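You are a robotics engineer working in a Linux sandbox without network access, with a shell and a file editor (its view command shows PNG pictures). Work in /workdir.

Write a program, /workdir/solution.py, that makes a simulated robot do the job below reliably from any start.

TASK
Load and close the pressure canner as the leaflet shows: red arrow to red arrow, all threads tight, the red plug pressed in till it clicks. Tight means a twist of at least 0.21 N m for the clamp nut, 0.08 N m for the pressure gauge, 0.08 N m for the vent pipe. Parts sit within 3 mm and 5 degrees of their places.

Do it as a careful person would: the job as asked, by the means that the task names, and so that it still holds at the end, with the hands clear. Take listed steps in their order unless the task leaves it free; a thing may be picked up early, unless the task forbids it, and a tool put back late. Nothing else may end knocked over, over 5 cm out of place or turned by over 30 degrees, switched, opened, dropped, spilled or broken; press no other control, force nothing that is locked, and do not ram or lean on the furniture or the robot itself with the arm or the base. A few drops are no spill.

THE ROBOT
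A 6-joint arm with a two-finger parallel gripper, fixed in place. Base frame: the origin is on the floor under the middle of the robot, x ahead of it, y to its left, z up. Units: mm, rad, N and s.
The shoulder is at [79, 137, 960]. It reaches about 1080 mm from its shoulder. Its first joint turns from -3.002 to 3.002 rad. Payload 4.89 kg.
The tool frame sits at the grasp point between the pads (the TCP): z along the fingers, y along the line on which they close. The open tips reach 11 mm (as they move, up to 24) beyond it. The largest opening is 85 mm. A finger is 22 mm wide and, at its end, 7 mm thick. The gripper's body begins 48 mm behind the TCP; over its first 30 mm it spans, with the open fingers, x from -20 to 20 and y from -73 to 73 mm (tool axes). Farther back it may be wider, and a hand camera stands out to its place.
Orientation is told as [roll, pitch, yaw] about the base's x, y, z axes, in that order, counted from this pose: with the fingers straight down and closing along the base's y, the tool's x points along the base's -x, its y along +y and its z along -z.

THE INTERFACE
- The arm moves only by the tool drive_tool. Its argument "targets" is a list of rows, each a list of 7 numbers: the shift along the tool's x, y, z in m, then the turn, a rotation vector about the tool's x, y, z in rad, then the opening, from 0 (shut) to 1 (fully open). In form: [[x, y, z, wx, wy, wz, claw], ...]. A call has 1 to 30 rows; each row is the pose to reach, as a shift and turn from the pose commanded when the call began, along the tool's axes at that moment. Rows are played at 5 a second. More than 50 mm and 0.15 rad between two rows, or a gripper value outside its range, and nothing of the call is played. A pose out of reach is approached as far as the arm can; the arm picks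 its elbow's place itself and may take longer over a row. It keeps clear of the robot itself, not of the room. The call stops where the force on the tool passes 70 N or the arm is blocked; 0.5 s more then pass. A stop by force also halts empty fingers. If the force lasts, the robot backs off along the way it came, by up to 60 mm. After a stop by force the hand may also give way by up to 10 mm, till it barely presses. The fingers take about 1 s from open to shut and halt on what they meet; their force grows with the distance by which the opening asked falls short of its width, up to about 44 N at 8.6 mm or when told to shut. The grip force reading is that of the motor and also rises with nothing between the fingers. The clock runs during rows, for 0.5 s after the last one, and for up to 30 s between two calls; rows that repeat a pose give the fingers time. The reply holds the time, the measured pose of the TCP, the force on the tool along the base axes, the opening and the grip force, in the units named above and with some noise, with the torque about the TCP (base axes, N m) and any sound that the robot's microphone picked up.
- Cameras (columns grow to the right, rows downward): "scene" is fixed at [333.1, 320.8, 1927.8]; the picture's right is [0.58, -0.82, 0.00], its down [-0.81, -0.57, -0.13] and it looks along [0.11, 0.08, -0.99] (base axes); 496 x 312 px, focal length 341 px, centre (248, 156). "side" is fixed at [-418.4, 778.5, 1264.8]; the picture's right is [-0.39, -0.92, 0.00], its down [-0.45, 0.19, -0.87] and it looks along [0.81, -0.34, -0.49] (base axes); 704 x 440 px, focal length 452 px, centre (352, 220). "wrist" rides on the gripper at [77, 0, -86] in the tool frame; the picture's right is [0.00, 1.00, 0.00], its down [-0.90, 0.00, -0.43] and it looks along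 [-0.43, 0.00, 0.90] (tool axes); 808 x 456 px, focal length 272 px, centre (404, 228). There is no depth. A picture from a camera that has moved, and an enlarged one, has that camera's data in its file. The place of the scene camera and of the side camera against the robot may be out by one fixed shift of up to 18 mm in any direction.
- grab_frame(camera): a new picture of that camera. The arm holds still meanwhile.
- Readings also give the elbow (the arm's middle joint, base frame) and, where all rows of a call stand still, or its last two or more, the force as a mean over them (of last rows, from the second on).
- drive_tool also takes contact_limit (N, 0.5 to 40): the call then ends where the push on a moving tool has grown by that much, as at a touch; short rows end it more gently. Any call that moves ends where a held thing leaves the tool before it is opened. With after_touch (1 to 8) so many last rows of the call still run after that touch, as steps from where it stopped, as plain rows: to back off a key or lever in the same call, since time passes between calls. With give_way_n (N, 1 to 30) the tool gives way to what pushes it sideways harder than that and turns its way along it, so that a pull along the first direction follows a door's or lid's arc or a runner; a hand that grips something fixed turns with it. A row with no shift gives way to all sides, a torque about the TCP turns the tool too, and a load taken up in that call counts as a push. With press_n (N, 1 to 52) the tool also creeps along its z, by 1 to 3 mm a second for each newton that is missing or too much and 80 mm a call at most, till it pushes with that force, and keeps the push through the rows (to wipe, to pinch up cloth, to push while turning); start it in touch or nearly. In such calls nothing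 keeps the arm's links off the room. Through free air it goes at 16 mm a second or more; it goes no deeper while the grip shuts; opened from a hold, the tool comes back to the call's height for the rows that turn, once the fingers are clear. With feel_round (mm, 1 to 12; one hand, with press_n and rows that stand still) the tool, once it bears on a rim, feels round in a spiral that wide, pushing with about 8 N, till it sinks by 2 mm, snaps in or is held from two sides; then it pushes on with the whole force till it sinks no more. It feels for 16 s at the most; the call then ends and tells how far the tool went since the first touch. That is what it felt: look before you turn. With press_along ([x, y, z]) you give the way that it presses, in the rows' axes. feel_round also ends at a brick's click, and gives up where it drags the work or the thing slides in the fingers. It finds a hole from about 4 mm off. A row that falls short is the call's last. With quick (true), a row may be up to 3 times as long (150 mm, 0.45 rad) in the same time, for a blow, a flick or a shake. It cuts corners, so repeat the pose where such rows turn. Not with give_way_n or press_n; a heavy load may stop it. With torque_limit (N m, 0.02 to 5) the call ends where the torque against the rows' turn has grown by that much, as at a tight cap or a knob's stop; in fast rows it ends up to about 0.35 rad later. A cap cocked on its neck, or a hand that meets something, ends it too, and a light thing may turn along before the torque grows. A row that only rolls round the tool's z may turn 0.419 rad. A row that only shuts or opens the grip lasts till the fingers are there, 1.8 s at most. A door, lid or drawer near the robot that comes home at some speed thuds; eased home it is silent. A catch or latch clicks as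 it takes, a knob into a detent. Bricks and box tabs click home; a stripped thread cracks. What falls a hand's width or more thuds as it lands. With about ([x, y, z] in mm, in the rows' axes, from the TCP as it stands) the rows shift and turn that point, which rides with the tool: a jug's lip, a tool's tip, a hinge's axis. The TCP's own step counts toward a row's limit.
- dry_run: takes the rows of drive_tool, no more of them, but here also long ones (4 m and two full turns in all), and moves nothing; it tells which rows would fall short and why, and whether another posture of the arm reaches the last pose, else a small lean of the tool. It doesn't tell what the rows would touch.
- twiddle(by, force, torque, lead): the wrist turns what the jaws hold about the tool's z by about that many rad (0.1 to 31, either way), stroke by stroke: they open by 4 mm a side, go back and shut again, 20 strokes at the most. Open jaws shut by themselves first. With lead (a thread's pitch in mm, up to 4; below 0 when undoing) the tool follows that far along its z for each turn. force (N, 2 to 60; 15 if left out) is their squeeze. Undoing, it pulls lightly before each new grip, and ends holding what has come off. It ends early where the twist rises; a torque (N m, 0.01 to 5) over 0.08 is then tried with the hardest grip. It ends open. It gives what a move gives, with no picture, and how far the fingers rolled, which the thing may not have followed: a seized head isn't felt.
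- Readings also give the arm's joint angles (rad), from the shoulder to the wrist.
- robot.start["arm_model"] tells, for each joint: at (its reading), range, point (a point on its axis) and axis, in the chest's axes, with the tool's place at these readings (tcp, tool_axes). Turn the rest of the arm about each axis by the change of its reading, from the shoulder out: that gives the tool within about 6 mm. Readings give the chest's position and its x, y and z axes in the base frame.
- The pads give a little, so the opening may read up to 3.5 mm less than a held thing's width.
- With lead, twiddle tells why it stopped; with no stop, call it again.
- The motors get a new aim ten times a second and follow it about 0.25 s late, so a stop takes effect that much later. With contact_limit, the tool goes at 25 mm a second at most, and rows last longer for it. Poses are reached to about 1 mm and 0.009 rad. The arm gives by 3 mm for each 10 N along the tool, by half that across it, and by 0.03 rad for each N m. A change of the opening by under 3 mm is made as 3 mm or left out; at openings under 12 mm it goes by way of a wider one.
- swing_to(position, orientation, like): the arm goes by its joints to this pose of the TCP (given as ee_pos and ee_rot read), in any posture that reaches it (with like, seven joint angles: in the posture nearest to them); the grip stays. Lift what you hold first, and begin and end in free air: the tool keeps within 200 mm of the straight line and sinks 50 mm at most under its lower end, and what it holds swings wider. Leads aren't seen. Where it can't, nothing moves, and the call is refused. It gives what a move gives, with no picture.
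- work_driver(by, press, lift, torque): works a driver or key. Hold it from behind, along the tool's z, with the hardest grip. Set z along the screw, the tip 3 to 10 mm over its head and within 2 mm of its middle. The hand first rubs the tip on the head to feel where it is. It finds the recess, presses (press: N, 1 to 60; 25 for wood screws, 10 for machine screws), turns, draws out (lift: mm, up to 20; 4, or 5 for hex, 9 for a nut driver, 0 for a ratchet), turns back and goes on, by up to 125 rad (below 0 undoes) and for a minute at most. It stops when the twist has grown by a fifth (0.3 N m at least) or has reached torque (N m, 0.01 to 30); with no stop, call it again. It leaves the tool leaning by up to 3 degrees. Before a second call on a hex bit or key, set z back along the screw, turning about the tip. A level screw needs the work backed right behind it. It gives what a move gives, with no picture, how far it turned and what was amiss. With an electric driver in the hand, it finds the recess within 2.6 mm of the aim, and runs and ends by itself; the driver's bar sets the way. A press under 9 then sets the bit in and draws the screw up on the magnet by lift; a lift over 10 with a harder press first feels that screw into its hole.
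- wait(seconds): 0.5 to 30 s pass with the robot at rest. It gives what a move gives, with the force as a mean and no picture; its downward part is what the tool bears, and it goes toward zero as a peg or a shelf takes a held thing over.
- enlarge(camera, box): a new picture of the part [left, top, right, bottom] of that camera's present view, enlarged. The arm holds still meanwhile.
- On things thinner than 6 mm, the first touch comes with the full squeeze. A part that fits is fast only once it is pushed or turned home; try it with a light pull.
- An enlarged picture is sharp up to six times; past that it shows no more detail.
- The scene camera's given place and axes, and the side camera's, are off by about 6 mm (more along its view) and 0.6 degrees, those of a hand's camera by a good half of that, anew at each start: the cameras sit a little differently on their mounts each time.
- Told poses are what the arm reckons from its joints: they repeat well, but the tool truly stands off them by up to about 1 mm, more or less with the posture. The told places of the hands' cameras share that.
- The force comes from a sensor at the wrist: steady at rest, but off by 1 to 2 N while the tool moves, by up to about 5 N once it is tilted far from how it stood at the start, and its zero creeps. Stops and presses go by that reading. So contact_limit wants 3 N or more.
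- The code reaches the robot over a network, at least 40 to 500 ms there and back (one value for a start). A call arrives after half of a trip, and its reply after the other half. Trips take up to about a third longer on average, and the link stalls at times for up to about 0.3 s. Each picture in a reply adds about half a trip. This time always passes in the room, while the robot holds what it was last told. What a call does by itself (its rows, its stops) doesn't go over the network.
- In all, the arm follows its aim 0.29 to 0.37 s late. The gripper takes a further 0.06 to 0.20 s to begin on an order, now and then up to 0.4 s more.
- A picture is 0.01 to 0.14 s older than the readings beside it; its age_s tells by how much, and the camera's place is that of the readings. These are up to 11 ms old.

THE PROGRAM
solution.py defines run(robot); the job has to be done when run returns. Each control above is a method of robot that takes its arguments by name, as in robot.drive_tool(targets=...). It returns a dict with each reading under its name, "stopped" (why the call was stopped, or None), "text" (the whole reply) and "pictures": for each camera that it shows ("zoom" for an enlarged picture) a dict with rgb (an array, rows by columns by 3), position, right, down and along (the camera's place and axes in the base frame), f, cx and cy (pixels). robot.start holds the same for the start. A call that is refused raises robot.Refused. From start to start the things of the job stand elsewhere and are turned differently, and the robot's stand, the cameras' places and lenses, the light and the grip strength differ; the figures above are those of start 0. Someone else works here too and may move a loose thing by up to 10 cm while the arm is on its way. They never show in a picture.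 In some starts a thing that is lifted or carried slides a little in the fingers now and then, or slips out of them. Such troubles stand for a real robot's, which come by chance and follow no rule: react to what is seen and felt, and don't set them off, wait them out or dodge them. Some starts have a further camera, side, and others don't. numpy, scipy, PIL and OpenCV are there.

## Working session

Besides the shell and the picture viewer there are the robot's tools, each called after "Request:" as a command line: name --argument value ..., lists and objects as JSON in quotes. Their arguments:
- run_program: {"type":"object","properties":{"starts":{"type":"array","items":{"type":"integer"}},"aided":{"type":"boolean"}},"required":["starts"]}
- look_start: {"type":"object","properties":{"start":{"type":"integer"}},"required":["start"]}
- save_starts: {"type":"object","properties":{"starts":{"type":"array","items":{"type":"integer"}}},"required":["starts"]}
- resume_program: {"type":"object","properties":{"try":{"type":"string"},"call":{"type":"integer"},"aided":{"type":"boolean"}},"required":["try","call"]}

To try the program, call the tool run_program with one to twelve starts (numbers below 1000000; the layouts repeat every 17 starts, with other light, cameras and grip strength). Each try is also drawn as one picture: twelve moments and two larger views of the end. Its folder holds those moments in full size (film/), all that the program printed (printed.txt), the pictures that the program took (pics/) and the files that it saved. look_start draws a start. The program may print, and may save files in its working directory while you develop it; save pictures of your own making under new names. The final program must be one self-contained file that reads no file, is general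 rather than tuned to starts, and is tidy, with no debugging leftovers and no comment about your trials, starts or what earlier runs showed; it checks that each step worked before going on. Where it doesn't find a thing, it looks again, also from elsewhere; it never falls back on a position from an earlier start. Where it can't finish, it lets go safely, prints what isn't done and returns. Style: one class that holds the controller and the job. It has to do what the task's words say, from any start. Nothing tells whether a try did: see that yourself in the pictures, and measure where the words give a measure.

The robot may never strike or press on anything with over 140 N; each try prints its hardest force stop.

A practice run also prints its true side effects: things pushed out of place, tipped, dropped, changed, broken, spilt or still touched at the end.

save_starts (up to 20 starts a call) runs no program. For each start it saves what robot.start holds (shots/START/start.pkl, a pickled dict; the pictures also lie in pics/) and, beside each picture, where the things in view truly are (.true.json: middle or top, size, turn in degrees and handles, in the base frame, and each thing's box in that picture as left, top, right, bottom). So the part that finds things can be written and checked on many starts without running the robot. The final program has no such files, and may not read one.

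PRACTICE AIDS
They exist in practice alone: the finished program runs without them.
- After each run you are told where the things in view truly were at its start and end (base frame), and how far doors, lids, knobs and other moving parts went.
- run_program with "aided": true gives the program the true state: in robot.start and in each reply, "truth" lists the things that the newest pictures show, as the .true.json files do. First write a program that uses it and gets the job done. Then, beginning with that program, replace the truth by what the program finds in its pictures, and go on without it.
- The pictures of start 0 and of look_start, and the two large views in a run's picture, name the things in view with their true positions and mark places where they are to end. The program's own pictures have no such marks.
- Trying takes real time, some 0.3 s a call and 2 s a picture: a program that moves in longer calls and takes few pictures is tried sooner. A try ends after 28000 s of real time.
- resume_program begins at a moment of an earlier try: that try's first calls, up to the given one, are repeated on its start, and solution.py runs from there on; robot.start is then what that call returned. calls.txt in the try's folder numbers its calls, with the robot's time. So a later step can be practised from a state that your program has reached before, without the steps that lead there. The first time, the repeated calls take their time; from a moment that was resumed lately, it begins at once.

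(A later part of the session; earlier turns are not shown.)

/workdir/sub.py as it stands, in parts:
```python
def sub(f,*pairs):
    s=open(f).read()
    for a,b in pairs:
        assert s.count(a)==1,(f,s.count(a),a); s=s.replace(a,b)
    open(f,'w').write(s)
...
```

```bash
cd /workdir && cat src/f_arm* src/g_eyes*
```

```text
BENCH_HEIGHT, BENCH_COLOUR = 735.0, np.array([120.0, 144.0, 159.0])   # nominal; both are measured at each start
ROLL_LIMIT = 2.9
STAND_OFF = 40.0


class CannerLoader:
    """The controller and the job.

    A thing is a dict with its kind, its frame and its state: loose, held, seated (put in its place) or fitted."""

    def __init__(self, robot):
        self.robot, self.reply = robot, robot.start
        self.aim, self.opening = self.tool(), FULL_OPENING
        model = robot.start["arm_model"]
        points, axes = np.array(model["point"]), np.array(model["axis"])
        self.hub = points[0] + robot.start["chest position"]
        self.arm_length = sum(np.linalg.norm(np.cross(points[b] - points[a], axes[1])) for a, b in ((1, 3), (3, 4)))
        self.side_offset = (model["tcp"] - points[0]) @ axes[1]
        self.wrist_offset = abs((points[6] - points[5]) @ axes[5])
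        self.hand_length = (model["tcp"] - points[5]) @ axes[6]
        self.table_z, self.table_colour = BENCH_HEIGHT, BENCH_COLOUR
        self.wide_view = self.view_of(robot.start["pictures"]["wrist"])
        self.camera = inverse(self.aim) @ self.wide_view["frame"]
        self.mount = np.eye(4)
        self.things, self.held, self.last_seen = [], None, None
        self.survey_points, self.bare_spots, self.walls = [], np.empty((0, 3)), np.empty((0, 4))

    # ------------------------------------------------------------ the arm

    def tool(self):
        return pose(self.reply["ee_pos"], Rotation.from_euler("xyz", self.reply["ee_rot"]).as_matrix() @ TOOL_DOWN)

    def wrist(self, position, along):
        """For a TCP and a tool axis: the tool's axes with the last joint at zero, the wrist's joints, the reach to spare."""
        centre = position - self.hand_length * along
        offset = centre - self.hub
        heading = np.arctan2(offset[1], offset[0]) - np.arcsin(min(1, self.side_offset / np.hypot(*offset[:2])))
        side = polar(1, heading + np.pi / 2)
        inward = unit(np.cross(side, along))
        joints = centre + np.array([0 * side, self.wrist_offset * inward, self.wrist_offset * inward - self.side_offset * side])
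        stretch = np.linalg.norm(joints[2] - self.hub)
        return np.column_stack([inward, np.cross(along, inward), along]), joints, min(self.arm_length - stretch, stretch - 220)

    def spare_reach(self, frame):
        return self.wrist(frame[:3, 3], frame[:3, 2])[2]

    def roll_of(self, frame):
        """The last joint's angle in that pose."""
        axes = self.wrist(frame[:3, 3], frame[:3, 2])[0]
        return np.arctan2(frame[:3, 0] @ axes[:, 1], frame[:3, 0] @ axes[:, 0])

    def rolled(self, position, along, roll):
        return spun(pose(position, self.wrist(position, along)[0]), roll)

    def between(self, start, end, shares):
        """Poses on the way from start to end. The last joint turns evenly and so never meets its stops."""
        rolls = self.roll_of(start), self.roll_of(end)
        blends = [start + share * (end - start) for share in shares]
        return [self.rolled(blend[:3, 3], unit(blend[:3, 2]), rolls[0] + share * (rolls[1] - rolls[0]))
                for blend, share in zip(blends, shares)]

    def row(self, shift=(0, 0, 0), rotation=(0, 0, 0)):
        return [*np.divide(shift, 1000.0).tolist(), *map(float, rotation), float(self.opening / FULL_OPENING)]

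    def play(self, rows, end, **options):
        """Plays rows that lead to the pose end. Gives the reason if they were cut short."""
        self.reply = self.robot.drive_tool(targets=rows, **options)
        stopped = self.reply["stopped"]
        self.aim = self.tool() if stopped or "press_n" in options else end
        if self.held and self.reply["width"] < self.held["width"] - 6:
            thing, self.held = self.held, None
            self.lose(thing, (self.tool() @ thing["hold"])[:3, 3])
            raise RuntimeError(f"the {thing['kind']} slipped out of the fingers")
        return stopped

    def follow(self, path, **options):
        steps = [inverse(self.aim) @ frame for frame in path]
        return self.play([self.row(step[:3, 3], turn_of(step[:3, :3])) for step in steps], path[-1], **options)

    def move(self, goal):
        """Goes straight to a pose through free air, starting and ending softly."""
        probes = self.between(self.aim, goal, np.linspace(0, 1, 13))
        angle = 12 * max(np.linalg.norm(turn_of(a[:3, :3].T @ b[:3, :3])) for a, b in zip(probes, probes[1:]))
        pace = max(np.linalg.norm((goal - self.aim)[:3, 3]) / 45, angle / 0.135)
        legs = int(max(pace / 24, angle / 2.8)) + 1
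        count = int(pace / legs) + 4
        speeds = np.minimum(np.minimum(np.arange(count), np.arange(count)[::-1]) + 1, 3)
        for end in self.between(self.aim, goal, np.arange(1, legs + 1) / legs):
            stopped = self.follow(self.between(self.aim, end, np.cumsum(speeds) / speeds.sum()))
            if stopped:
                raise RuntimeError(f"a move was stopped: {stopped}")

    def feel_to(self, goal, limit, slow=8.0):
        """Goes straight to a pose, slowly over its last mm, and ends at a touch. Gives whether it touched."""
        length = max(np.linalg.norm((goal - self.aim)[:3, 3]), 0.1)
        slow = min(slow, length)
        marks = np.concatenate([np.linspace(0, length - slow, int((length - slow) / 15) + 2)[1:],
                                np.linspace(length - slow, length, min(int(slow / 1.5), 16) + 2)[1:]])
        return bool(self.follow(self.between(self.aim, goal, marks / length), contact_limit=limit))

    def grip(self, opening):
        """Sets the fingers and gives the width they reach."""
        self.opening = float(np.clip(opening, 0, FULL_OPENING))
        self.play([self.row()] * 2, self.aim)
        return self.reply["width"]

    # ------------------------------------------------------------ keeping clear

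    def obstacles(self, but=None):
        """Upright cylinders (x, y, top, radius) round all that stands in the way."""
        rows = [self.walls]
        for thing in self.things:
            shape, frame = PARTS[thing["kind"]]["shape"], thing["frame"]
            if thing is but or thing is self.held:
                continue
            if frame[2, 2] > 0.99:
                rows.append(carried(shape, frame)["blocks"][:, [0, 1, 3, 4]])
            else:
                radii = np.maximum(shape["edges"][:, 12:], 2)
                rows.append(np.hstack([apply(frame, shape["edges"][:, :3]) + radii * UP, radii]))
        return np.vstack(rows)

    def distances(self, balls, obstacles):
        """How far each ball (x, y, z, radius) is from the nearest obstacle or the table."""
        low, high = balls[:, :2].min(0) - 170, balls[:, :2].max(0) + 170
        near = obstacles[np.all((obstacles[:, :2] > low) & (obstacles[:, :2] < high), axis=1)
                         & (obstacles[:, 2] > np.min(balls[:, 2] - balls[:, 3]) - 40)]
        beside = np.hypot(balls[:, :1] - near[:, 0], balls[:, 1:2] - near[:, 1]) - near[:, 3]
        above = balls[:, 2:3] - near[:, 2]
        apart = np.where((beside > 0) & (above > 0), np.hypot(beside, above), np.maximum(beside, above))
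        return np.minimum(apart.min(axis=1, initial=1e3), balls[:, 2] - self.table_z) - balls[:, 3]

    def clearances(self, frame, opening, obstacles):
        """The room round the fingers' pieces, and round the hand's body, the camera and the wrist, in that pose."""
        pieces = np.array(finger_pieces(opening))
        balls = np.vstack([table(apply(frame, HAND_BALLS[:, :3]), HAND_BALLS[:, 3:]),
                           table(self.wrist(frame[:3, 3], frame[:3, 2])[1], 58)])
        fingers = self.distances(table(apply(frame, pieces.reshape(-1, 3)), 0), obstacles)
        return fingers.reshape(len(pieces), -1).min(1), self.distances(balls, obstacles)

    def room(self, frame, obstacles):
        """The least room round the hand and its load."""
        rooms = list(self.clearances(frame, self.opening, obstacles))
        if self.held:
            rooms.append(self.distances(table(span(self.held["kind"], frame @ self.held["hold"]), 0), obstacles))
        return np.concatenate(rooms).min()

    def strain(self, frame, opening, obstacles):
        """How awkward a working pose is: about 0 for an easy one, infinite for an impossible one."""
        roll = abs(self.roll_of(frame))
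        if roll > ROLL_LIMIT - 0.15 or self.spare_reach(frame) < 12 or frame[2, 2] > -0.55:
            return np.inf
        fingers, body = self.clearances(frame, opening, obstacles)
        if fingers.min() < 0.5 or body.min() < 3:
            return np.inf
        return np.sum(ramp(fingers, 10, 0) ** 2) + 3 * np.sum(ramp(body, 30, 0) ** 2) + 0.03 * roll

    def lifted(self, frame, height):
        """The pose raised to that height, and drawn in as far as the reach asks."""
        frame = shifted(frame, (height - frame[2, 3]) * UP)
        for _ in range(20):
            if self.spare_reach(frame) < 8 and np.linalg.norm(frame[:2, 3] - self.hub[:2]) > 700:
                frame = shifted(frame, 4 * unit((self.hub - frame[:3, 3]) * (1, 1, 0)))
        return frame

    def travel(self, goal):
        """Goes up, across and down to a pose, as low as the things between allow."""
        obstacles = self.obstacles()
        for height in max(self.aim[2, 3], goal[2, 3]) + np.arange(0, 360, 15):
            start, end = self.lifted(self.aim, height), self.lifted(goal, height)
            count = int(max(gap(start, end) / 20, abs(self.roll_of(start) - self.roll_of(end)) / 0.2)) + 4
            if all(self.room(frame, obstacles) > 22 for frame in self.between(start, end, np.linspace(0, 1, count))):
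                break
        for stop in (start, end, goal):
            if np.abs(stop - self.aim).max() > 0.01:
                self.move(stop)

    # ------------------------------------------------------------ looking

    def view_of(self, picture):
        axes = Rotation.from_matrix(np.column_stack([picture[key] for key in ("right", "down", "along")])).as_matrix()
        classes = colour_classes(picture["rgb"], table_colour_of(picture["rgb"], self.table_colour))
        return {"rgb": picture["rgb"], "frame": pose(picture["position"], axes), "f": picture["f"], "blurred": {},
                "centre": np.array([picture["cx"], picture["cy"]]) - 0.5, "classes": classes,
                "region": table_region(classes)}

    def look(self, point=None, half=0.0):
        """A view from the wrist camera: all of it, or enlarged to half mm round a point."""
        if point is None:
            picture = self.robot.grab_frame(camera="wrist")["pictures"]["wrist"]
        else:
            pixel, depth = project(dict(self.wide_view, frame=self.tool() @ self.camera @ self.mount), point)
            whole = np.array(self.wide_view["rgb"].shape[1::-1])
            size = whole * np.clip(half * self.wide_view["f"] / depth / whole[1], 1 / 12, 1 / 2)
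            pixel = np.clip(pixel, size, whole - size)
            box = np.rint([*(pixel - size), *(pixel + size)]).astype(int).tolist()
            picture = self.robot.enlarge(camera="wrist", box=box)["pictures"]["zoom"]
        view = self.view_of(picture)
        view["frame"] = view["frame"] @ self.mount
        view["free"] = free_pixels(view, [apply(self.tool(), piece) for piece in finger_pieces(self.reply["width"])])
        return view

    def past_load(self, view):
        """The view without what the held thing hides."""
        if not self.held:
            return view
        return dict(view, free=view["free"] * free_pixels(view, [span(self.held["kind"], self.tool() @ self.held["hold"])]))

    def viewpoint(self, point, distance, roll=0.0, lean=0.0, slant=0.25):
        """A free pose from which the camera sees the point, its line of sight that far off the tool's axis."""
        outward, obstacles = unit((point - self.hub) * (1, 1, 0)), self.obstacles()
        for _ in range(60):
            along = outward * np.sin(lean) - UP * np.cos(lean)
            frame = pose(point)
            for _ in range(4):
                axes = self.rolled(frame[:3, 3], along, roll)[:3, :3]
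                frame = pose(point - axes @ (self.camera[:3, 3] + distance * polar(-np.sin(slant), 0, np.cos(slant))), axes)
            if self.spare_reach(frame) < 25:
                lean += 0.05
            elif self.room(frame, obstacles) < 25:
                distance += 20
            else:
                return frame
        raise RuntimeError("no viewpoint is in reach")

    def look_round(self, point, distance, half=None, but=None):
        """Two views of a place, from different sides from which the least is in the way."""
        x, y, top, radius = self.obstacles(but).T
        blocks = np.column_stack([x, y, 0 * top, top, radius])
        probes = point + polar(15, angles(8))
        options = []
        for roll in (-0.7, 0.7, -1.5, 1.5, -2.4, 2.4):
            frame = self.viewpoint(point, distance, roll, slant=0.3)
            seen = unhidden(blocks, probes, (frame @ self.camera)[:3, 3]).mean()
            options.append((0.1 * abs(roll) + 0.05 * abs(roll - self.roll_of(self.aim)) - seen, roll, frame))
        options.sort(key=lambda option: option[0])
        second = next(option for option in options if abs(wrap(option[1] - options[0][1])) > 1.3)
        views = []
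        for _, _, frame in (options[0], second):
            self.travel(frame)
            views.append(self.past_load(self.look(point, half) if half else self.look()))
        return views

    def plan_survey(self):
        """Chooses points to look at, on two arcs across the table. The scene camera tells where the table is."""
        scene = self.view_of(self.robot.start["pictures"]["scene"])
        rows, columns = np.nonzero((scene["classes"][TABLE] > 0.7) & (scene["region"] > 0))
        if not len(rows):
            raise RuntimeError("the table is not to be seen")
        foot = np.array([*self.hub[:2], self.table_z])
        x, y, _ = np.median(on_level(scene, np.column_stack([columns, rows]), self.table_z), axis=0) - foot
        heading = np.arctan2(y, x)
        self.travel(self.viewpoint(foot + polar(600, heading), 520, slant=0.2))
        view = self.look()
        for radius, order in ((560, 1), (850, -1)):
            arc = foot + polar(radius, heading + np.arange(-900, 901, 10) / radius)
            arc = arc[sample(np.float32(view["region"]), project(view, arc)[0][None])[0] > 0.5]
            if len(arc) > 30:
                stops = np.linspace(14, len(arc) - 15, (len(arc) - 30) // 45 + 2)
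                self.survey_points += list(arc[stops.astype(int)][::order])

    def survey(self, roll=0.0):
        views = []
        for point in self.survey_points:
            self.travel(self.viewpoint(point, 450, roll, slant=0.2))
            views.append(self.past_load(self.look()))
        return views

    def calibrate(self, pot, views):
        """Looks at the pot from all round, and so measures its place, the table's height and how the camera sits."""
        rim = apply(pot["frame"], POT_RIM * UP)
        for distance, roll, lean in ((330, -2.6, 0), (230, -1.1, -0.1), (300, 0, 0.45), (230, 1.1, -0.1), (330, 2.6, 0.3)):
            self.travel(self.viewpoint(rim, distance, roll, lean))
            views.append(self.look(rim, 145))
        pot["frame"], support, self.mount = fit(PARTS["pot"]["shape"], pot["frame"], views, [6, 6, 4, 1e-4, 1e-4, 0.1],
                                                (10, 8, 6, 4, 3, 2, 1.2, 0.8, 0.8), mount_doubt=[4] * 3 + [0.01] * 3)
        for view in views:
            view["frame"] = view["frame"] @ self.mount
        if support < 0.6:
            for view in views:
                view["frame"] = view["frame"] @ inverse(self.mount)
            self.mount = np.eye(4)
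            raise RuntimeError("the views of the pot do not agree")
        self.table_z = pot["frame"][2, 3]

    def map_surroundings(self, views):
        """Finds the bare table, and the height of whatever else stands there, such as the leaflet or a wall.

        A point is free air if some view shows the table behind it."""
        steps = np.arange(-1300, 1300, 15.0)
        cells = np.stack([*np.meshgrid(steps, steps), np.full((len(steps),) * 2, self.table_z)], -1)
        levels = np.arange(0, 300, 20.0)
        backdrops = [cv2.erode(np.float32(view["classes"][TABLE] > 0.6) * view["free"] * view["region"], np.ones((3, 3)))
                     for view in views]
        free = np.array([np.any([sample(backdrop, project(view, cells + level * UP)[0]) > 0.9
                                 for view, backdrop in zip(views, backdrops)], axis=0) for level in levels])
        bare = free[0]
        self.bare_spots = cells[cv2.distanceTransform(np.uint8(bare), cv2.DIST_L2, 5) * 15 > 60]
        taken = np.zeros(bare.shape, np.uint8)
        for thing in self.things:
            corners = np.int32(np.rint((span(thing["kind"], thing["frame"])[:, :2] - steps[0]) / 15))
            cv2.fillConvexPoly(taken, cv2.convexHull(corners), 1)
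        other = np.uint8(~bare & (cv2.dilate(taken, np.ones((3, 3))) == 0))
        behind = np.any([sample(np.float32(bare), (self.hub[:2] + share * (cells[..., :2] - self.hub[:2]) - steps[0]) / 15) > 0.5
                         for share in np.linspace(0.3, 1, 30)], axis=0)
        solid = (cv2.morphologyEx(other, cv2.MORPH_OPEN, np.ones((5, 5))) > 0) & behind
        solid &= cv2.dilate(np.uint8(bare), np.ones((17, 17))) > 0
        heights = np.where(free.any(0), levels[free.argmax(0)], levels[-1])
        self.walls = table((cells + heights[..., None] * UP)[solid], 8)

    def take_stock(self):
        """Finds the pot, calibrates the camera on it, and then finds everything else."""
        self.plan_survey()
        for roll in (0.0, 1.0, -1.0):
            views = self.survey(roll)
            self.table_colour = np.median([table_colour_of(view["rgb"], self.table_colour) for view in views], axis=0)
            self.things = detect(views, ["pot"], self.table_z)[:1]
            self.map_surroundings(views)
            try:
                if self.things:
                    self.calibrate(self.things[0], views)
                    self.things[0]["state"] = "fitted"
                    self.register(views[:len(self.survey_points)], [kind for kind in PARTS if kind != "pot"])
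                    return self.map_surroundings(views)
            except RuntimeError as trouble:
                print(f"Looking again: {trouble}.")
        raise RuntimeError("the pot is not to be found")

    def register(self, views, kinds, near=None):
        """Adds the things that the views show and that were not known. Gives them."""
        new = [dict(thing, state="loose") for thing in detect(views, kinds, self.table_z, near)
               if not any(overlap(thing, other) for other in self.things if other is not self.held)]
        self.things += new
        return new

    def lose(self, thing, where):
        self.things = [other for other in self.things if other is not thing]
        self.last_seen = np.array([*where[:2], self.table_z])

    def loose(self, kind):
        return [thing for thing in self.things if thing["kind"] == kind and thing["state"] == "loose"]

    def search(self, kind):
        """Looks for one more loose part of that kind: first where one was lost, then all over the table."""
        if self.last_seen is not None:
            for thing in self.register(self.look_round(self.last_seen, 340), self.look_alikes(kind)):
                if thing["kind"] == kind:
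                    self.last_seen = None
                    return thing
        for roll in (0.0, 1.2, -1.2):
            for thing in self.register(self.survey(roll), self.look_alikes(kind)):
                if thing["kind"] == kind:
                    self.last_seen = None
                    return thing
        self.last_seen = None
        raise RuntimeError(f"the {kind} is not to be found")

    @staticmethod
    def look_alikes(kind):
        return next((group for group in (["nut", "weight"], ["jar", "gauge"]) if kind in group), [kind])

    def examine(self, kind):
        """Gives a loose part of that kind, freshly measured from close by."""
        self.opening = FULL_OPENING
        known = self.loose(kind)
        thing = self.search(kind) if self.last_seen is not None or not known else known[0]
        middle = middle_of(kind, thing["frame"])
        size = np.linalg.norm(span(kind, thing["frame"]) - middle, axis=1).max()
        views = self.look_round(middle, 230 + size / 2, size + 30, but=thing)
        self.lose(thing, middle)
        for thing in self.register(views, self.look_alikes(kind), middle):
            if thing["kind"] == kind and np.linalg.norm(middle_of(kind, thing["frame"]) - middle) < 30:
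                self.last_seen = None
                return thing
        raise RuntimeError(f"the {kind} is no longer where it was seen")

    def canner(self, frame, but=None):
        """The shape of the pot with all that is fitted to it, in the given frame."""
        return join(*[carried(PARTS[thing["kind"]]["shape"], inverse(frame) @ thing["frame"])
                      for thing in self.things if thing["state"] == "fitted" and thing is not but])

    def fitted(self, kind):
        return next(thing for thing in self.things if thing["kind"] == kind and thing["state"] == "fitted")

    def shift_canner(self, frame):
        """Takes note that the pot, with all that it bears, stands at this frame."""
        change = frame @ inverse(self.fitted("pot")["frame"])
        for thing in self.things:
            if thing["state"] in ("seated", "fitted"):
                thing["frame"] = change @ thing["frame"]

    def track_canner(self, views, doubt=1.5):
        """Checks in the views that the canner stands where it stood, and refines its place."""
        before = self.fitted("pot")["frame"]
        frame, support, _ = fit(self.canner(before), before, [self.past_load(view) for view in views],
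                                [doubt, doubt, 0.1, 1e-4, 1e-4, doubt / 150], (3, 2, 1.2, 0.8))
        if support < 0.33:
            self.find_canner()
            raise RuntimeError("the canner was not where it had been")
        self.shift_canner(frame)

    def find_canner(self):
        """Finds the pot anew by its red arrow."""
        before = self.fitted("pot")["frame"]
        shape = self.canner(before)
        views = self.look_round(apply(before, POT_RIM * UP), 400)
        starts = [before] + [frame for view in views for _, frame in guesses("pot", view, self.table_z)]
        frame, support, _ = max((fit(shape, start, views, [8, 8, 0.1, 1e-4, 1e-4, 0.1], (10, 6, 4, 2.5, 1.5, 1))
                                 for start in starts), key=lambda result: result[1])
        if support > 0.4:
            self.shift_canner(frame)

    def measure_hold(self, view):
        """Sees how the held part sits in the fingers; it may have slid or swung between the pads."""
        thing, tool = self.held, self.tool()
        shape, period = PARTS[thing["kind"]]["shape"], np.radians(PARTS[thing["kind"]]["period"])
        spins = np.arange(3) * period / 3 if 0 < period < 1.1 else [0]
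        results = []
        for slide in (0, 6):
            start = shifted(tool @ thing["hold"], -slide * UP)
            for spin in spins:
                frame, support, _ = fit(shape, spun(start, spin), [view], [2, 0.3, 2, 0.015, 0.08, 0.06],
                                        (5, 3.5, 2.5, 1.5, 1, 0.7), axes=tool[:3, :3])
                results.append((support - 0.005 * slide, frame))
        support, frame = max(results, key=lambda result: result[0])
        if support > 0.3:
            thing["hold"] = inverse(tool) @ frame
        return support
```

```bash
cd /workdir && cat src/h_job* dev.py build.py load.py sub.py m.py
```

```text
    # ------------------------------------------------------------ planning a grasp

    def seat(self, kind, number, like=np.eye(4)):
        """The frame of a part in its place, in that of its turns which is nearest to the frame like."""
        spec = SEATS[kind]
        seat = self.fitted(spec["base"])["frame"] @ pose(spec["places"][number])
        return spun(seat, min(spec.get("turns", [0]), key=lambda spin: abs(wrap(yaw_of(seat) + spin - yaw_of(like)))))

    def seats(self, kind, number):
        """All the frames in which a part may be put into its place."""
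        seat = shifted(self.seat(kind, number), SEATS[kind]["rest"] * UP)
        return [spun(seat, spin) for spin in SEATS[kind].get("turns", angles(24))]

    def grasps(self, thing):
        """Ways to take a part, the plainest first: (cost, the tool's frame in the part's, width, opening)."""
        kind, frame = thing["kind"], thing["frame"]
        height, width, lowest = PARTS[kind]["grip"]
        length = hull_points(PARTS[kind]["shape"])[:, 2].max()
        level = np.arctan2(frame[2, 1], frame[2, 0])
        grips = [(height, width, turn(spin * UP) @ turn([0, lean, 0]) @ TOOL_DOWN, lean)
                 for spin in (angles(24) if abs(frame[2, 2]) > 0.99 else (level, level + np.pi))
                 for lean in np.radians(np.arange(-180, 180, 5))]
        if abs(frame[2, 2]) < 0.15 and length < 65:
            grips += [(length / 2, length, turn((level + lean) * UP) @ turn([0, np.pi / 2, 0]) @ TOOL_DOWN
                       @ turn(side * UP), np.pi / 2) for side in (-np.pi / 2, np.pi / 2) for lean in np.radians(np.arange(-50, 51, 5))]
        options = []
        for height, width, axes, lean in grips:
            sideways, _, down = frame[2, :3] @ axes
            if down > -0.6:
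                continue
            above_table = apply(frame, height * UP)[2] - self.table_z
            for aside in (0, -2, 2, -4, 4):
                depth = min(10, (above_table - 2 + aside * sideways - 11 * abs(sideways)) / -down)
                if np.cos(lean) > 0.5:
                    depth = min(depth, (height - lowest + aside * axes[2, 0] - 11 * abs(axes[2, 0])) / np.cos(lean))
                grasp = pose(height * UP + axes @ (aside, 0, depth - tip_reach(width)), axes)
                slants = np.array([np.arccos(min(-down, 1)), abs(lean)])
                cost = np.sum(3 * slants + 2 * slants ** 2) + 0.15 * abs(aside) + 0.3 * max(0, 5 - depth)
                if depth > 0.5:
                    options += [(cost + extra, grasp, width, width + margin) for margin, extra in ((22, 0), (10, 0.4))]
        return sorted(options, key=lambda option: option[0])

    def best_seat(self, seats, grasp, width, obstacles):
        """Of these frames for the part, the one that is easiest for the hand: (strain, frame)."""
        return min(((self.strain(seat @ grasp, width + 9, obstacles), seat) for seat in seats), key=lambda s: s[0])

    def plan(self, thing, seats):
        """The best way to take a thing so that it can be put in one of these frames: (grasp, width, opening), or None."""
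        obstacles, best, least = self.obstacles(but=thing), None, np.inf
        placing = {}
        for cost, grasp, width, opening in self.grasps(thing):
            if cost >= least:
                break
            tool = thing["frame"] @ grasp
            before = tool @ pose(-STAND_OFF * UP)
            if min(self.spare_reach(before), self.spare_reach(shifted(tool, 30 * UP))) < 8:
                continue
            cost += self.strain(tool, opening, obstacles)
            if cost < least and self.strain(before, opening, obstacles) < np.inf:
                key = tuple(np.round([grasp[2, 0], grasp[2, 2], grasp[2, 3], width], 2)) if len(seats) > 4 else id(grasp)
                if key not in placing:
                    placing[key] = self.best_seat(seats, grasp, width, obstacles)[0]
                if cost + placing[key] < least:
                    best, least = (grasp, width, opening), cost + placing[key]
        return best

    # ------------------------------------------------------------ taking and putting

    def pick(self, thing, grasp, width, opening):
        """Takes a thing, after a last look from just before it."""
        kind, before = thing["kind"], thing["frame"]
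        self.opening = opening
        self.travel(before @ grasp @ pose(-STAND_OFF * UP))
        view = self.look()
        frame, support = fit_part(kind, before, [view], level=2, height=0.5, reaches=(4, 2.5, 1.5, 1))
        if support < 0.35 or gap(frame, before) > 5 or colour_match(kind, frame, view, 0)[0] < 0.15:
            self.lose(thing, before[:3, 3])
            raise RuntimeError(f"the {kind} has been moved")
        thing["frame"] = frame
        goal = pose(frame[:3, 3], turn_between(before[:3, 2], frame[:3, 2]) @ before[:3, :3]) @ grasp
        self.aim = self.tool()
        self.move(goal @ pose(-(STAND_OFF - 8) * UP))
        self.feel_to(goal, 6)
        if np.linalg.norm((self.tool() - goal)[:3, 3]) > 3:
            raise RuntimeError(f"the fingers met something on the way to the {kind}")
        reached = self.grip(0)
        if not width - 5 < reached < width + 4:
            self.grip(opening)
            raise RuntimeError(f"the fingers missed the {kind}")
        hold = inverse(self.tool()) @ frame
        hold[1, 3] -= apply(hold, grasp[2, 3] * UP)[1] if abs(hold[1, 2]) < 0.5 else 0
        thing.update(state="held", hold=hold, width=reached, grasp=grasp)
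        self.held = thing

    def release(self, state):
        """Lets go of the held thing where it is."""
        thing, self.held = self.held, None
        thing.update(state=state, frame=self.tool() @ thing["hold"])
        self.grip(thing["width"] + 10)

    def withdraw(self):
        self.move(self.aim @ pose(-STAND_OFF * UP))

    def table_seats(self, thing):
        """Lists of frames on free, handy spots of the table: for the thing stood up, then for it as it lies."""
        kind, frame = thing["kind"], thing["frame"]
        size = np.linalg.norm(span(kind, frame) - middle_of(kind, frame), axis=1).max()
        tall = self.obstacles(but=thing) + (0, 0, 1e3, 0)
        rooms = self.distances(table(self.bare_spots + 500 * UP, size), tall)
        reaches = np.linalg.norm((self.bare_spots - self.hub)[:, :2], axis=1)
        costs = (np.linalg.norm(self.bare_spots - frame[:3, 3], axis=1) + 12 * np.maximum(0, 70 - rooms)
                 + 10 * np.maximum(0, abs(reaches - 640) - 150))
        spot = self.bare_spots[np.argmin(costs)]
        stances = [np.eye(3)] * (kind != "pipe") + [frame[:3, :3]]
        for axes in stances:
            lift = -span(kind, pose(axes=axes))[:, 2].min()
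            yield [pose(spot + lift * UP, turn(spin * UP) @ axes) for spin in angles(24)]

    def set_down(self, seats):
        """Puts the held thing on the table in one of these frames."""
        thing = self.held
        _, seat = self.best_seat(seats, thing["grasp"], thing["width"], self.obstacles())
        self.travel(shifted(seat @ thing["grasp"], 25 * UP))
        self.measure_hold(self.look())
        self.aim = self.tool()
        goal = self.tool_for(seat)
        self.move(shifted(goal, 15 * UP))
        self.feel_to(shifted(goal, -4 * UP), 4, slow=12)
        self.release("loose")
        self.withdraw()

    def fetch(self, kind, number):
        """Takes a part so that it can go to its place. One that lies too awkwardly is first moved to a better spot."""
        for _ in range(3):
            thing = self.examine(kind)
            plan = self.plan(thing, self.seats(kind, number))
            if plan:
                self.pick(thing, *plan)
                return thing
            for seats in self.table_seats(thing):
                plan = self.plan(thing, seats)
                if plan:
                    self.pick(thing, *plan)
                    self.set_down(seats)
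                    self.things = [thing] + [other for other in self.things if other is not thing]
                    break
            else:
                break
        raise RuntimeError(f"the {kind} cannot be taken as it lies")

    def tool_for(self, seat):
        """The tool's pose that puts the held part in this frame. A part whose turn is free is only set straight."""
        hold = self.held["hold"]
        if "turns" not in SEATS[self.held["kind"]]:
            now = self.aim @ hold
            seat = pose(seat[:3, 3], turn_between(now[:3, 2], seat[:3, 2]) @ now[:3, :3])
        return seat @ inverse(hold)

    def height_over(self, seat):
        return (self.tool() @ self.held["hold"])[2, 3] - seat[2, 3]

    def insert(self, thing, number):
        """Brings the held part over its place, lines it up by sight and lowers it by feel."""
        kind, spec = thing["kind"], SEATS[thing["kind"]]
        _, seat = self.best_seat(self.seats(kind, number), thing["grasp"], thing["width"], self.obstacles())
        over = shifted(seat @ thing["grasp"], (spec["hover"] - spec["rest"]) * UP)
        if "turns" in spec:
            beside = min((over @ pose((0, side, -20)) for side in (-190, 190)),
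                         key=lambda frame: gap(frame, self.aim) + 1e3 * (self.spare_reach(frame) < 20)
                         + 1e3 * (self.room(frame, self.obstacles()) < 22))
            self.travel(beside)
            view = self.look()
            self.measure_hold(view)
            self.track_canner([view], doubt=0.3)
        self.travel(over)
        view = self.look()
        self.measure_hold(view)
        if "turns" not in spec:
            self.track_canner([view])
        seat = self.seat(kind, number, like=seat)
        self.aim = self.tool()
        goal = self.tool_for(seat)
        self.move(shifted(goal, (spec["hover"] - 4) * UP))
        error = (goal - self.tool())[:3, 3] * (1, 1, 0)
        self.feel_to(shifted(goal, 0.7 * error + (spec["rest"] - 4) * UP), 6, slow=22)
        if self.height_over(seat) > spec["rest"] + 2.5:
            self.play([self.row()] * 3, None, press_n=9, feel_round=3, press_along=(-UP @ self.aim[:3, :3]).tolist())
        if self.height_over(seat) > spec["rest"] + 2.5:
            self.move(shifted(self.aim, (spec["hover"] - self.height_over(seat)) * UP))
            raise RuntimeError(f"the {kind} does not go into its place")
        self.release("seated")

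    # ------------------------------------------------------------ fastening

    def roll_by(self, angle, sink=0.0, step=0.41, **options):
        """Rolls about the tool's axis while sinking along it. Gives whether the roll was cut short."""
        count = int(abs(angle) / step) + 1
        rows = [self.row(share * sink * UP, share * angle * UP) for share in np.arange(1, count + 1) / count]
        return bool(self.play(rows, spun(self.aim @ pose(sink * UP), angle), **options))

    def twist(self):
        """The torque that the tool puts on a thread, as a mean of a few readings."""
        return np.mean([self.reply["moment"][2]] + [self.robot.wait(seconds=0.5)["moment"][2] for _ in range(2)])

    def come_from_above(self, thing, height, roll):
        """Brings the open fingers upright round a part that stands in its place, the TCP at that height."""
        goal = self.rolled(np.array([*thing["frame"][:2, 3], height]), -UP, roll)
        if self.aim[2, 2] > -0.98 or gap(goal, self.aim) > 6 or self.aim[2, 3] > height + 8:
            self.withdraw()
            self.travel(shifted(goal, STAND_OFF * UP))
            self.feel_to(goal, 6)
        else:
            self.move(self.rolled(goal[:3, 3], -UP, self.roll_of(self.aim)))
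            self.roll_by(roll - self.roll_of(self.aim))

    def screw(self, thing, number):
        """Turns a threaded part down, stroke by stroke, and tightens it."""
        kind, spec = thing["kind"], SEATS[thing["kind"]]
        width = PARTS[kind]["grip"][1]
        period = np.radians(PARTS[kind]["period"])
        seat = self.seat(kind, number)
        bottom = seat[2, 3] + spec["tips"] + tip_reach(width)
        height = bottom + np.clip(thing["frame"][2, 3] - seat[2, 3], 0, spec["rest"] + 1)
        thing["frame"][:2, 3] = seat[:2, 3]
        flats = self.rolled(np.array([*seat[:2, 3], height]), -UP, 0)
        square = -wrap(yaw_of(thing["frame"]) + np.pi / 2 - yaw_of(flats), period)
        roll, turned = -ROLL_LIMIT + (square + ROLL_LIMIT) % period, 0.0
        while turned < 2 * np.pi * (spec["rest"] / PITCH + 3):
            self.come_from_above(thing, height, roll)
            zero = self.twist()
            if abs(self.grip(width - 4) - width) > 4:
                raise RuntimeError(f"the fingers find no {kind} to turn")
            stroke = ROLL_LIMIT - roll
            if self.roll_by(stroke, stroke * PITCH / (2 * np.pi), torque_limit=0.45 * spec["twist"]):
                if self.tighten(spec["twist"], zero):
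                    self.grip(width + 10)
                    thing["frame"][2, 3] = seat[2, 3]
                    return
            end = self.roll_of(self.aim)
            turned += end - roll
            height = max(bottom, height - (end - roll) * PITCH / (2 * np.pi))
            roll = -ROLL_LIMIT + (end + ROLL_LIMIT) % period
            self.grip(width + 10)
        raise RuntimeError(f"the {kind} does not get tight")

    def tighten(self, target, zero):
        """Turns on in small steps with the full grip. Gives whether the twist reached the target."""
        self.grip(0)
        for step in range(25):
            twist = self.reply["moment"][2] - zero
            if twist > target - 0.03 and self.twist() - zero > target:
                return True
            if self.roll_of(self.aim) > ROLL_LIMIT or (step > 7 and twist < 0.3 * target):
                return False
            self.roll_by(0.08)
        return False

    def press_home(self, thing, number):
        """Presses the plug with the shut fingertips till it clicks."""
        seat = self.seat(thing["kind"], number)
        top = span(thing["kind"], seat)[:, 2].max() + tip_reach(0)
        self.withdraw()
        self.grip(0)
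        goal = self.rolled(np.array([*seat[:2, 3], top]), -UP, self.roll_of(self.aim))
        self.move(shifted(goal, 15 * UP))
        self.feel_to(goal, 4, slow=15)
        for force in (20, 35, 50):
            self.play([self.row()] * 12, None, press_n=force)
            if "click" in self.reply["text"]:
                thing["frame"] = seat
                return
        raise RuntimeError("the plug does not click")

    # ------------------------------------------------------------ the job

    def inspect(self, thing, number):
        """Looks whether a part sits in its place."""
        kind = thing["kind"]
        self.withdraw()
        self.grip(max(self.opening, 60))
        view = self.look()
        seat = self.seat(kind, number, like=thing["frame"])
        shape = join(PARTS[kind]["shape"], {"blocks": self.canner(seat)["blocks"]})
        spins = np.arange(3) * np.radians(PARTS[kind]["period"]) / 3 if "twist" in SEATS[kind] else [0]
        frame, support, _ = max((fit(shape, spun(seat, spin), [view], [2, 2, 1.5, 0.02, 0.02, 0.06], (5, 3.5, 2.5, 1.5, 1, 0.7))
                                 for spin in spins), key=lambda result: result[1])
        miss = np.linalg.norm((frame - seat)[:3, 3])
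        twisted = abs(wrap(yaw_of(frame) - yaw_of(seat))) if "turns" in SEATS[kind] else 0
        if support < 0.3 or miss > 5 or max(twisted, tilt_of(frame)) > 0.07:
            print("INSPECT", kind, support, miss, twisted, tilt_of(frame))
        thing.update(state="fitted", frame=pose((*frame[:2, 3], seat[2, 3]), turn(yaw_of(frame) * UP)))

    def back_off(self):
        """Gets the hand clear after a step went wrong."""
        self.aim = self.tool()
        if not self.held:
            self.grip(min(self.reply["width"] + 10, FULL_OPENING))
        self.move(self.lifted(self.aim, self.aim[2, 3] + 30) if self.held else self.aim @ pose(-30 * UP))

    def install(self, kind, number):
        """Fetches, seats, fastens and checks one part, taking up each step again where it went wrong."""
        thing = None
        for attempt in range(10):
            try:
                if attempt:
                    self.back_off()
                if not self.held and (thing is None or thing["state"] != "seated"):
                    self.fetch(kind, number)
                if self.held:
                    thing = self.held
                    self.insert(thing, number)
                if "twist" in SEATS[kind]:
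                    self.screw(thing, number)
                elif kind == "plug":
                    self.press_home(thing, number)
                return self.inspect(thing, number)
            except (RuntimeError, self.robot.Refused) as trouble:
                print(f"Trying again: {trouble}.")
        raise RuntimeError(f"the {kind} could not be fitted")

    def stand_clear(self):
        """Puts down what is still held and lifts the hand away."""
        if self.held:
            self.set_down(list(self.table_seats(self.held))[-1])
        self.aim = self.tool()
        self.move(self.lifted(self.aim, max(self.aim[2, 3], self.table_z + 330)))

    def work(self):
        steps = [(kind, number) for kind, spec in SEATS.items() for number in range(len(spec["places"]))]
        try:
            self.take_stock()
            while steps:
                self.install(*steps[0])
                steps.pop(0)
            print("The canner is loaded and closed.")
        except (RuntimeError, self.robot.Refused) as trouble:
            print(f"Stopped: {trouble}. Not fitted: {', '.join(kind for kind, _ in steps)}.")
        try:
            self.stand_clear()
        except (RuntimeError, self.robot.Refused) as trouble:
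            print(f"The hand is not clear: {trouble}.")


def run(robot):
    CannerLoader(robot).work()


# ======== development hooks
import pickle, time, functools, traceback
np.set_printoptions(precision=2, suppress=True, linewidth=200)
LOG = []
STATE = dict(n=0, truth={}, robot=None, t=0, loader=None, depth=0)
NAMES = dict(pot='canner pot',lid='canner lid',rack='jar rack',jar='small relish jar',holder='fittings holder',gauge='pressure gauge',pipe='vent pipe',nut='clamp nut',weight='regulator weight',plug='safety plug')
MID = dict(pot=(0,-11.5,65),lid=(0,0,26),rack=(0,0,44),jar=(0,0,35),holder=(0,0,10),gauge=(0,0,21),pipe=(0,0,22),nut=(0,0,8.5),weight=(0,0,13),plug=(0,0,10.5))
def log(*a):
    with open('log.txt', 'a') as f: print('%6.1f #%d' % (STATE['t'], STATE['n']), *a, file=f)
_print = print
def print(*a, **k):
    if 'file' not in k: log('PRINT', *a); _print('#%d' % STATE['n'], *[str(x)[:150] for x in a])
    else: _print(*a, **k)
class Spy:
    def __init__(s, r): s.r = r; s.start = r.start; s.Refused = r.Refused
    def __getattr__(s, name):
        def call(**k):
            r = getattr(s.r, name)(**k); STATE['n'] += 1; STATE['t'] = r.get('time', STATE['t'])
            if 'truth' in r and r.get('pictures'): STATE['truth'] = r['truth']
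            if name == 'drive_tool':
                extra = [l for l in r['text'].split('\n') if l.split(':')[0] not in ('time','ee_pos','ee_rot','ft_force','moment','width','gripper_force','joint angles','elbow','chest position','chest axes','mean force') and not l.startswith('stopped in')]
                opts = {a: b for a, b in k.items() if a != 'targets' and a != 'press_along'}
                if opts or r['stopped'] or extra or STATE.get('verbose'):
                    log('   drive', len(k['targets']), opts, 'p', r['ee_pos'], 'F', r['ft_force'], 'Mz', r['moment'][2], 'w', r['width'], 'q6', r['joint angles'][6], (r['stopped'] or '')[:90], [e[:170] for e in extra] or '')
            return r
        return call
def vs_truth(kind, frame):
    ts = [t for t in STATE['truth'] if t['name'] == NAMES[kind]]
    if not ts: return ''
    c = apply(frame, MID[kind]); t = min(ts, key=lambda t: np.linalg.norm(c - t['centre']))
    return 'ERR %s tilt %d/%d yaw %d/%d' % (np.round(c - t['centre'], 1), np.degrees(tilt_of(frame)), t['tilt'], np.degrees(yaw_of(frame)), t['yaw'])
def tell(t): return '%s %.2f %s t%d' % (t['kind'], t.get('score', 0), np.round(t['frame'][:3, 3]).astype(int), np.degrees(tilt_of(t['frame'])))
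def hook(name, before=None, after=None):
    f = getattr(CannerLoader, name)
    @functools.wraps(f)
    def g(self, *a, **k):
        if before: before(self, *a, **k)
        r = f(self, *a, **k)
        if after: after(self, r, *a, **k)
        return r
    setattr(CannerLoader, name, g)
def overlay(shape, frame, view, tag):
    im = view['rgb'][:, :, ::-1].copy(); X = outline(shape, frame, view)[0]
    for u in project(view, X)[0]: cv2.circle(im, (int(u[0]*16), int(u[1]*16)), 12, (255, 0, 255), -1, cv2.LINE_AA, 4)
    cv2.imwrite('o%03d_%s.jpg' % (STATE['n'], tag), im)
_fit = fit
def fit(shape, frame, views, *a, **k):
    r = _fit(shape, frame, views, *a, **k); STATE.setdefault('fits', []).append((r[1], shape, frame, r[0], views)); STATE['fits'] = STATE['fits'][-6:]; return r
def best_fit(tag):
    if not STATE.get('fits'): return ''
    s, shape, f0, f1, views = max(STATE['fits'], key=lambda x: x[0]); overlay(shape, f1, views[0], tag); STATE['best'] = f1
    return 'sup %.2f d %s tilt %.1f dyaw %.1f' % (s, np.round((f1 - f0)[:3, 3], 1), np.degrees(np.arccos(min(1, f0[:3, 2] @ f1[:3, 2]))), np.degrees(wrap(yaw_of(f1) - yaw_of(f0))))
def clear(*a, **k): STATE['fits'] = []
def keep(self, r, *a, **k):
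    pickle.dump(dict(rgb=r['rgb'], frame=r['frame'], f=r['f'], centre=r['centre'], tool=self.tool(), width=self.reply['width'], tc=self.table_colour, tz=self.table_z, truth=STATE['truth'], hold=self.held and self.held['hold']), open('w%03d.pkl' % STATE['n'], 'wb')) if KEEP else None
def snapshot(self, kind, number):
    log('==== install', kind, number)
    pickle.dump({k: v for k, v in self.__dict__.items() if k not in ('robot', 'reply', 'wide_view')}, open('s%03d_%s%d.pkl' % (STATE['n'], kind, number), 'wb'))
hook('look', after=keep)
hook('install', before=snapshot)
hook('calibrate', before=clear, after=lambda s, r, pot, v: log('calib', s.mount[:3, 3], turn_of(s.mount[:3, :3]) * 1000, 'tz %.1f' % s.table_z, best_fit('cal'), vs_truth('pot', pot['frame'])))
hook('register', after=lambda s, r, *a, **k: log('register', '; '.join(tell(t) for t in r), vs_truth(r[0]['kind'], r[0]['frame']) if 0 < len(r) < 3 else ''))
hook('plan', after=lambda s, r, t, seats: log('plan', r and 'lean %d tilt %d roll %.1f w %.0f open %.0f at %s' % (np.degrees(np.arccos(np.clip(-r[0][2, 2], -1, 1))), np.degrees(np.arccos(np.clip(-(t['frame'] @ r[0])[2, 2], -1, 1))), s.roll_of(t['frame'] @ r[0]), r[1], r[2], np.round(r[0][:3, 3], 1))))
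_fp = fit_part
def fit_part(kind, frame, views, **k):
    if 'reaches' in k: clear()
    r = _fp(kind, frame, views, **k)
    if 'reaches' in k: log('pregrasp', best_fit('pre'), 'col %.2f' % colour_match(kind, r[0], views[0], 0)[0], vs_truth(kind, r[0]))
    return r
hook('pick', after=lambda s, r, t, *a: log('picked w', t['width']))
hook('measure_hold', before=clear, after=lambda s, r, v: log('hold', best_fit('hold'), vs_truth(s.held['kind'], s.tool() @ s.held['hold'])))
hook('shift_canner', before=lambda s, f: log('canner', best_fit('can'), vs_truth('pot', f)))
hook('track_canner', before=clear); hook('find_canner', before=lambda s: log('canner lost', best_fit('lost')))
hook('height_over', after=lambda s, r, seat: log('   height over seat %.1f off %s' % (r, ((s.tool() @ s.held['hold']) - seat)[:2, 3])))
hook('tighten', after=lambda s, r, t, z: log('tighten', r, 'zero %.3f' % z, 'last %.3f' % STATE.get('tw', 0)))
hook('twist', after=lambda s, r: STATE.update(tw=r))
hook('inspect', before=clear, after=lambda s, r, t, n: log('inspect', best_fit('insp'), vs_truth(t['kind'], STATE['best'])))
def run(robot):
    loader = CannerLoader(Spy(robot))
    try:
        if 'special' in globals(): special(loader)
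        else: loader.work()
    except Exception:
        log(traceback.format_exc()); _print(traceback.format_exc()[-700:])
    log('end cpu', time.process_time())
# usage: build.py [dev [extra.py]]   -> solution.py
import glob,sys
s=''.join(open(f).read() for f in sorted(glob.glob('/workdir/src/*.py')))
if len(sys.argv)>1:
    s+='\nKEEP = True\n'+open('/workdir/dev.py').read()+''.join(open(f).read() for f in sys.argv[2:])
open('/workdir/solution.py','w').write(s); compile(s,'solution.py','exec')
import numpy as np, cv2, pickle, glob, time, os
np.set_printoptions(precision=2,suppress=True,linewidth=170)
exec(compile(''.join(open(f).read() for f in sorted(glob.glob('/workdir/src/*.py'))),'all','exec'))
def draw(v,shape,fr,im=None,col=(255,0,255)):
    im=v['rgb'][:,:,::-1].copy() if im is None else im; X,T=outline(shape,fr,v)[:2]
    for u in project(v,X)[0]: cv2.circle(im,(int(u[0]*16),int(u[1]*16)),14,col,-1,cv2.LINE_AA,4)
    return im
NAMES=dict(pot='canner pot',lid='canner lid',rack='jar rack',jar='small relish jar',holder='fittings holder',gauge='pressure gauge',pipe='vent pipe',nut='clamp nut',weight='regulator weight',plug='safety plug')
MID=dict(pot=(0,-11.5,65),lid=(0,0,26),rack=(0,0,44),jar=(0,0,35),holder=(0,0,10),gauge=(0,0,21),pipe=(0,0,22),nut=(0,0,8.5),weight=(0,0,13),plug=(0,0,10.5))
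class Fake:
    Refused=ValueError
    def __init__(s,n): s.start=pickle.load(open(f'/workdir/shots/{n%17}/start.pkl','rb'))
def wview(f):
    p=pickle.load(open(f,'rb')); v=dict(p,blurred={})
    v['free']=free_pixels(v,[apply(p['tool'],c) for c in finger_pieces(p['width'])])
    v['classes']=colour_classes(p['rgb'],table_colour_of(p['rgb'],p['tc'])); v['region']=table_region(v['classes']); return v
def loader(f,n=0):
    L=CannerLoader(Fake(n)); L.__dict__.update(pickle.load(open(f,'rb'))); return L
def sub(f,*pairs):
    s=open(f).read()
    for a,b in pairs:
        assert s.count(a)==1,(f,s.count(a),a); s=s.replace(a,b)
    open(f,'w').write(s)
def between(f,a,b,new):
    s=open(f).read(); i=s.index(a); j=s.index(b,i) if b else len(s); open(f,'w').write(s[:i]+new+s[j:])
import cv2,sys,numpy as np
# usage: m.py out cols scale files...
out,cols,sc=sys.argv[1],int(sys.argv[2]),float(sys.argv[3])
ims=[cv2.imread(f) for f in sys.argv[4:]]
h=max(i.shape[0] for i in ims); w=max(i.shape[1] for i in ims)
o=[]
for i,f in zip(ims,sys.argv[4:]):
    c=np.zeros((h,w,3),np.uint8); c[:i.shape[0],:i.shape[1]]=i
    c=cv2.resize(c,None,fx=sc,fy=sc,interpolation=cv2.INTER_AREA if sc<1 else cv2.INTER_CUBIC)
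    cv2.putText(c,f.split('/')[-1][:-4],(3,14),0,0.5,(0,255,255),1); o.append(c)
while len(o)%cols: o.append(o[0]*0)
cv2.imwrite(out,np.vstack([np.hstack(o[k:k+cols]) for k in range(0,len(o),cols)]))
```

```bash
cd /workdir && python - <<'E'
from sub import *
sub('src/h_job.py',("cost = np.sum(3 * slants + 2 * slants ** 2) + 0.15","cost = np.sum(3 * slants + 2 * slants ** 2 + 1.5 * (slants > 0.04)) + 0.15"))
E
python build.py dev
```

```text
(no output)
```

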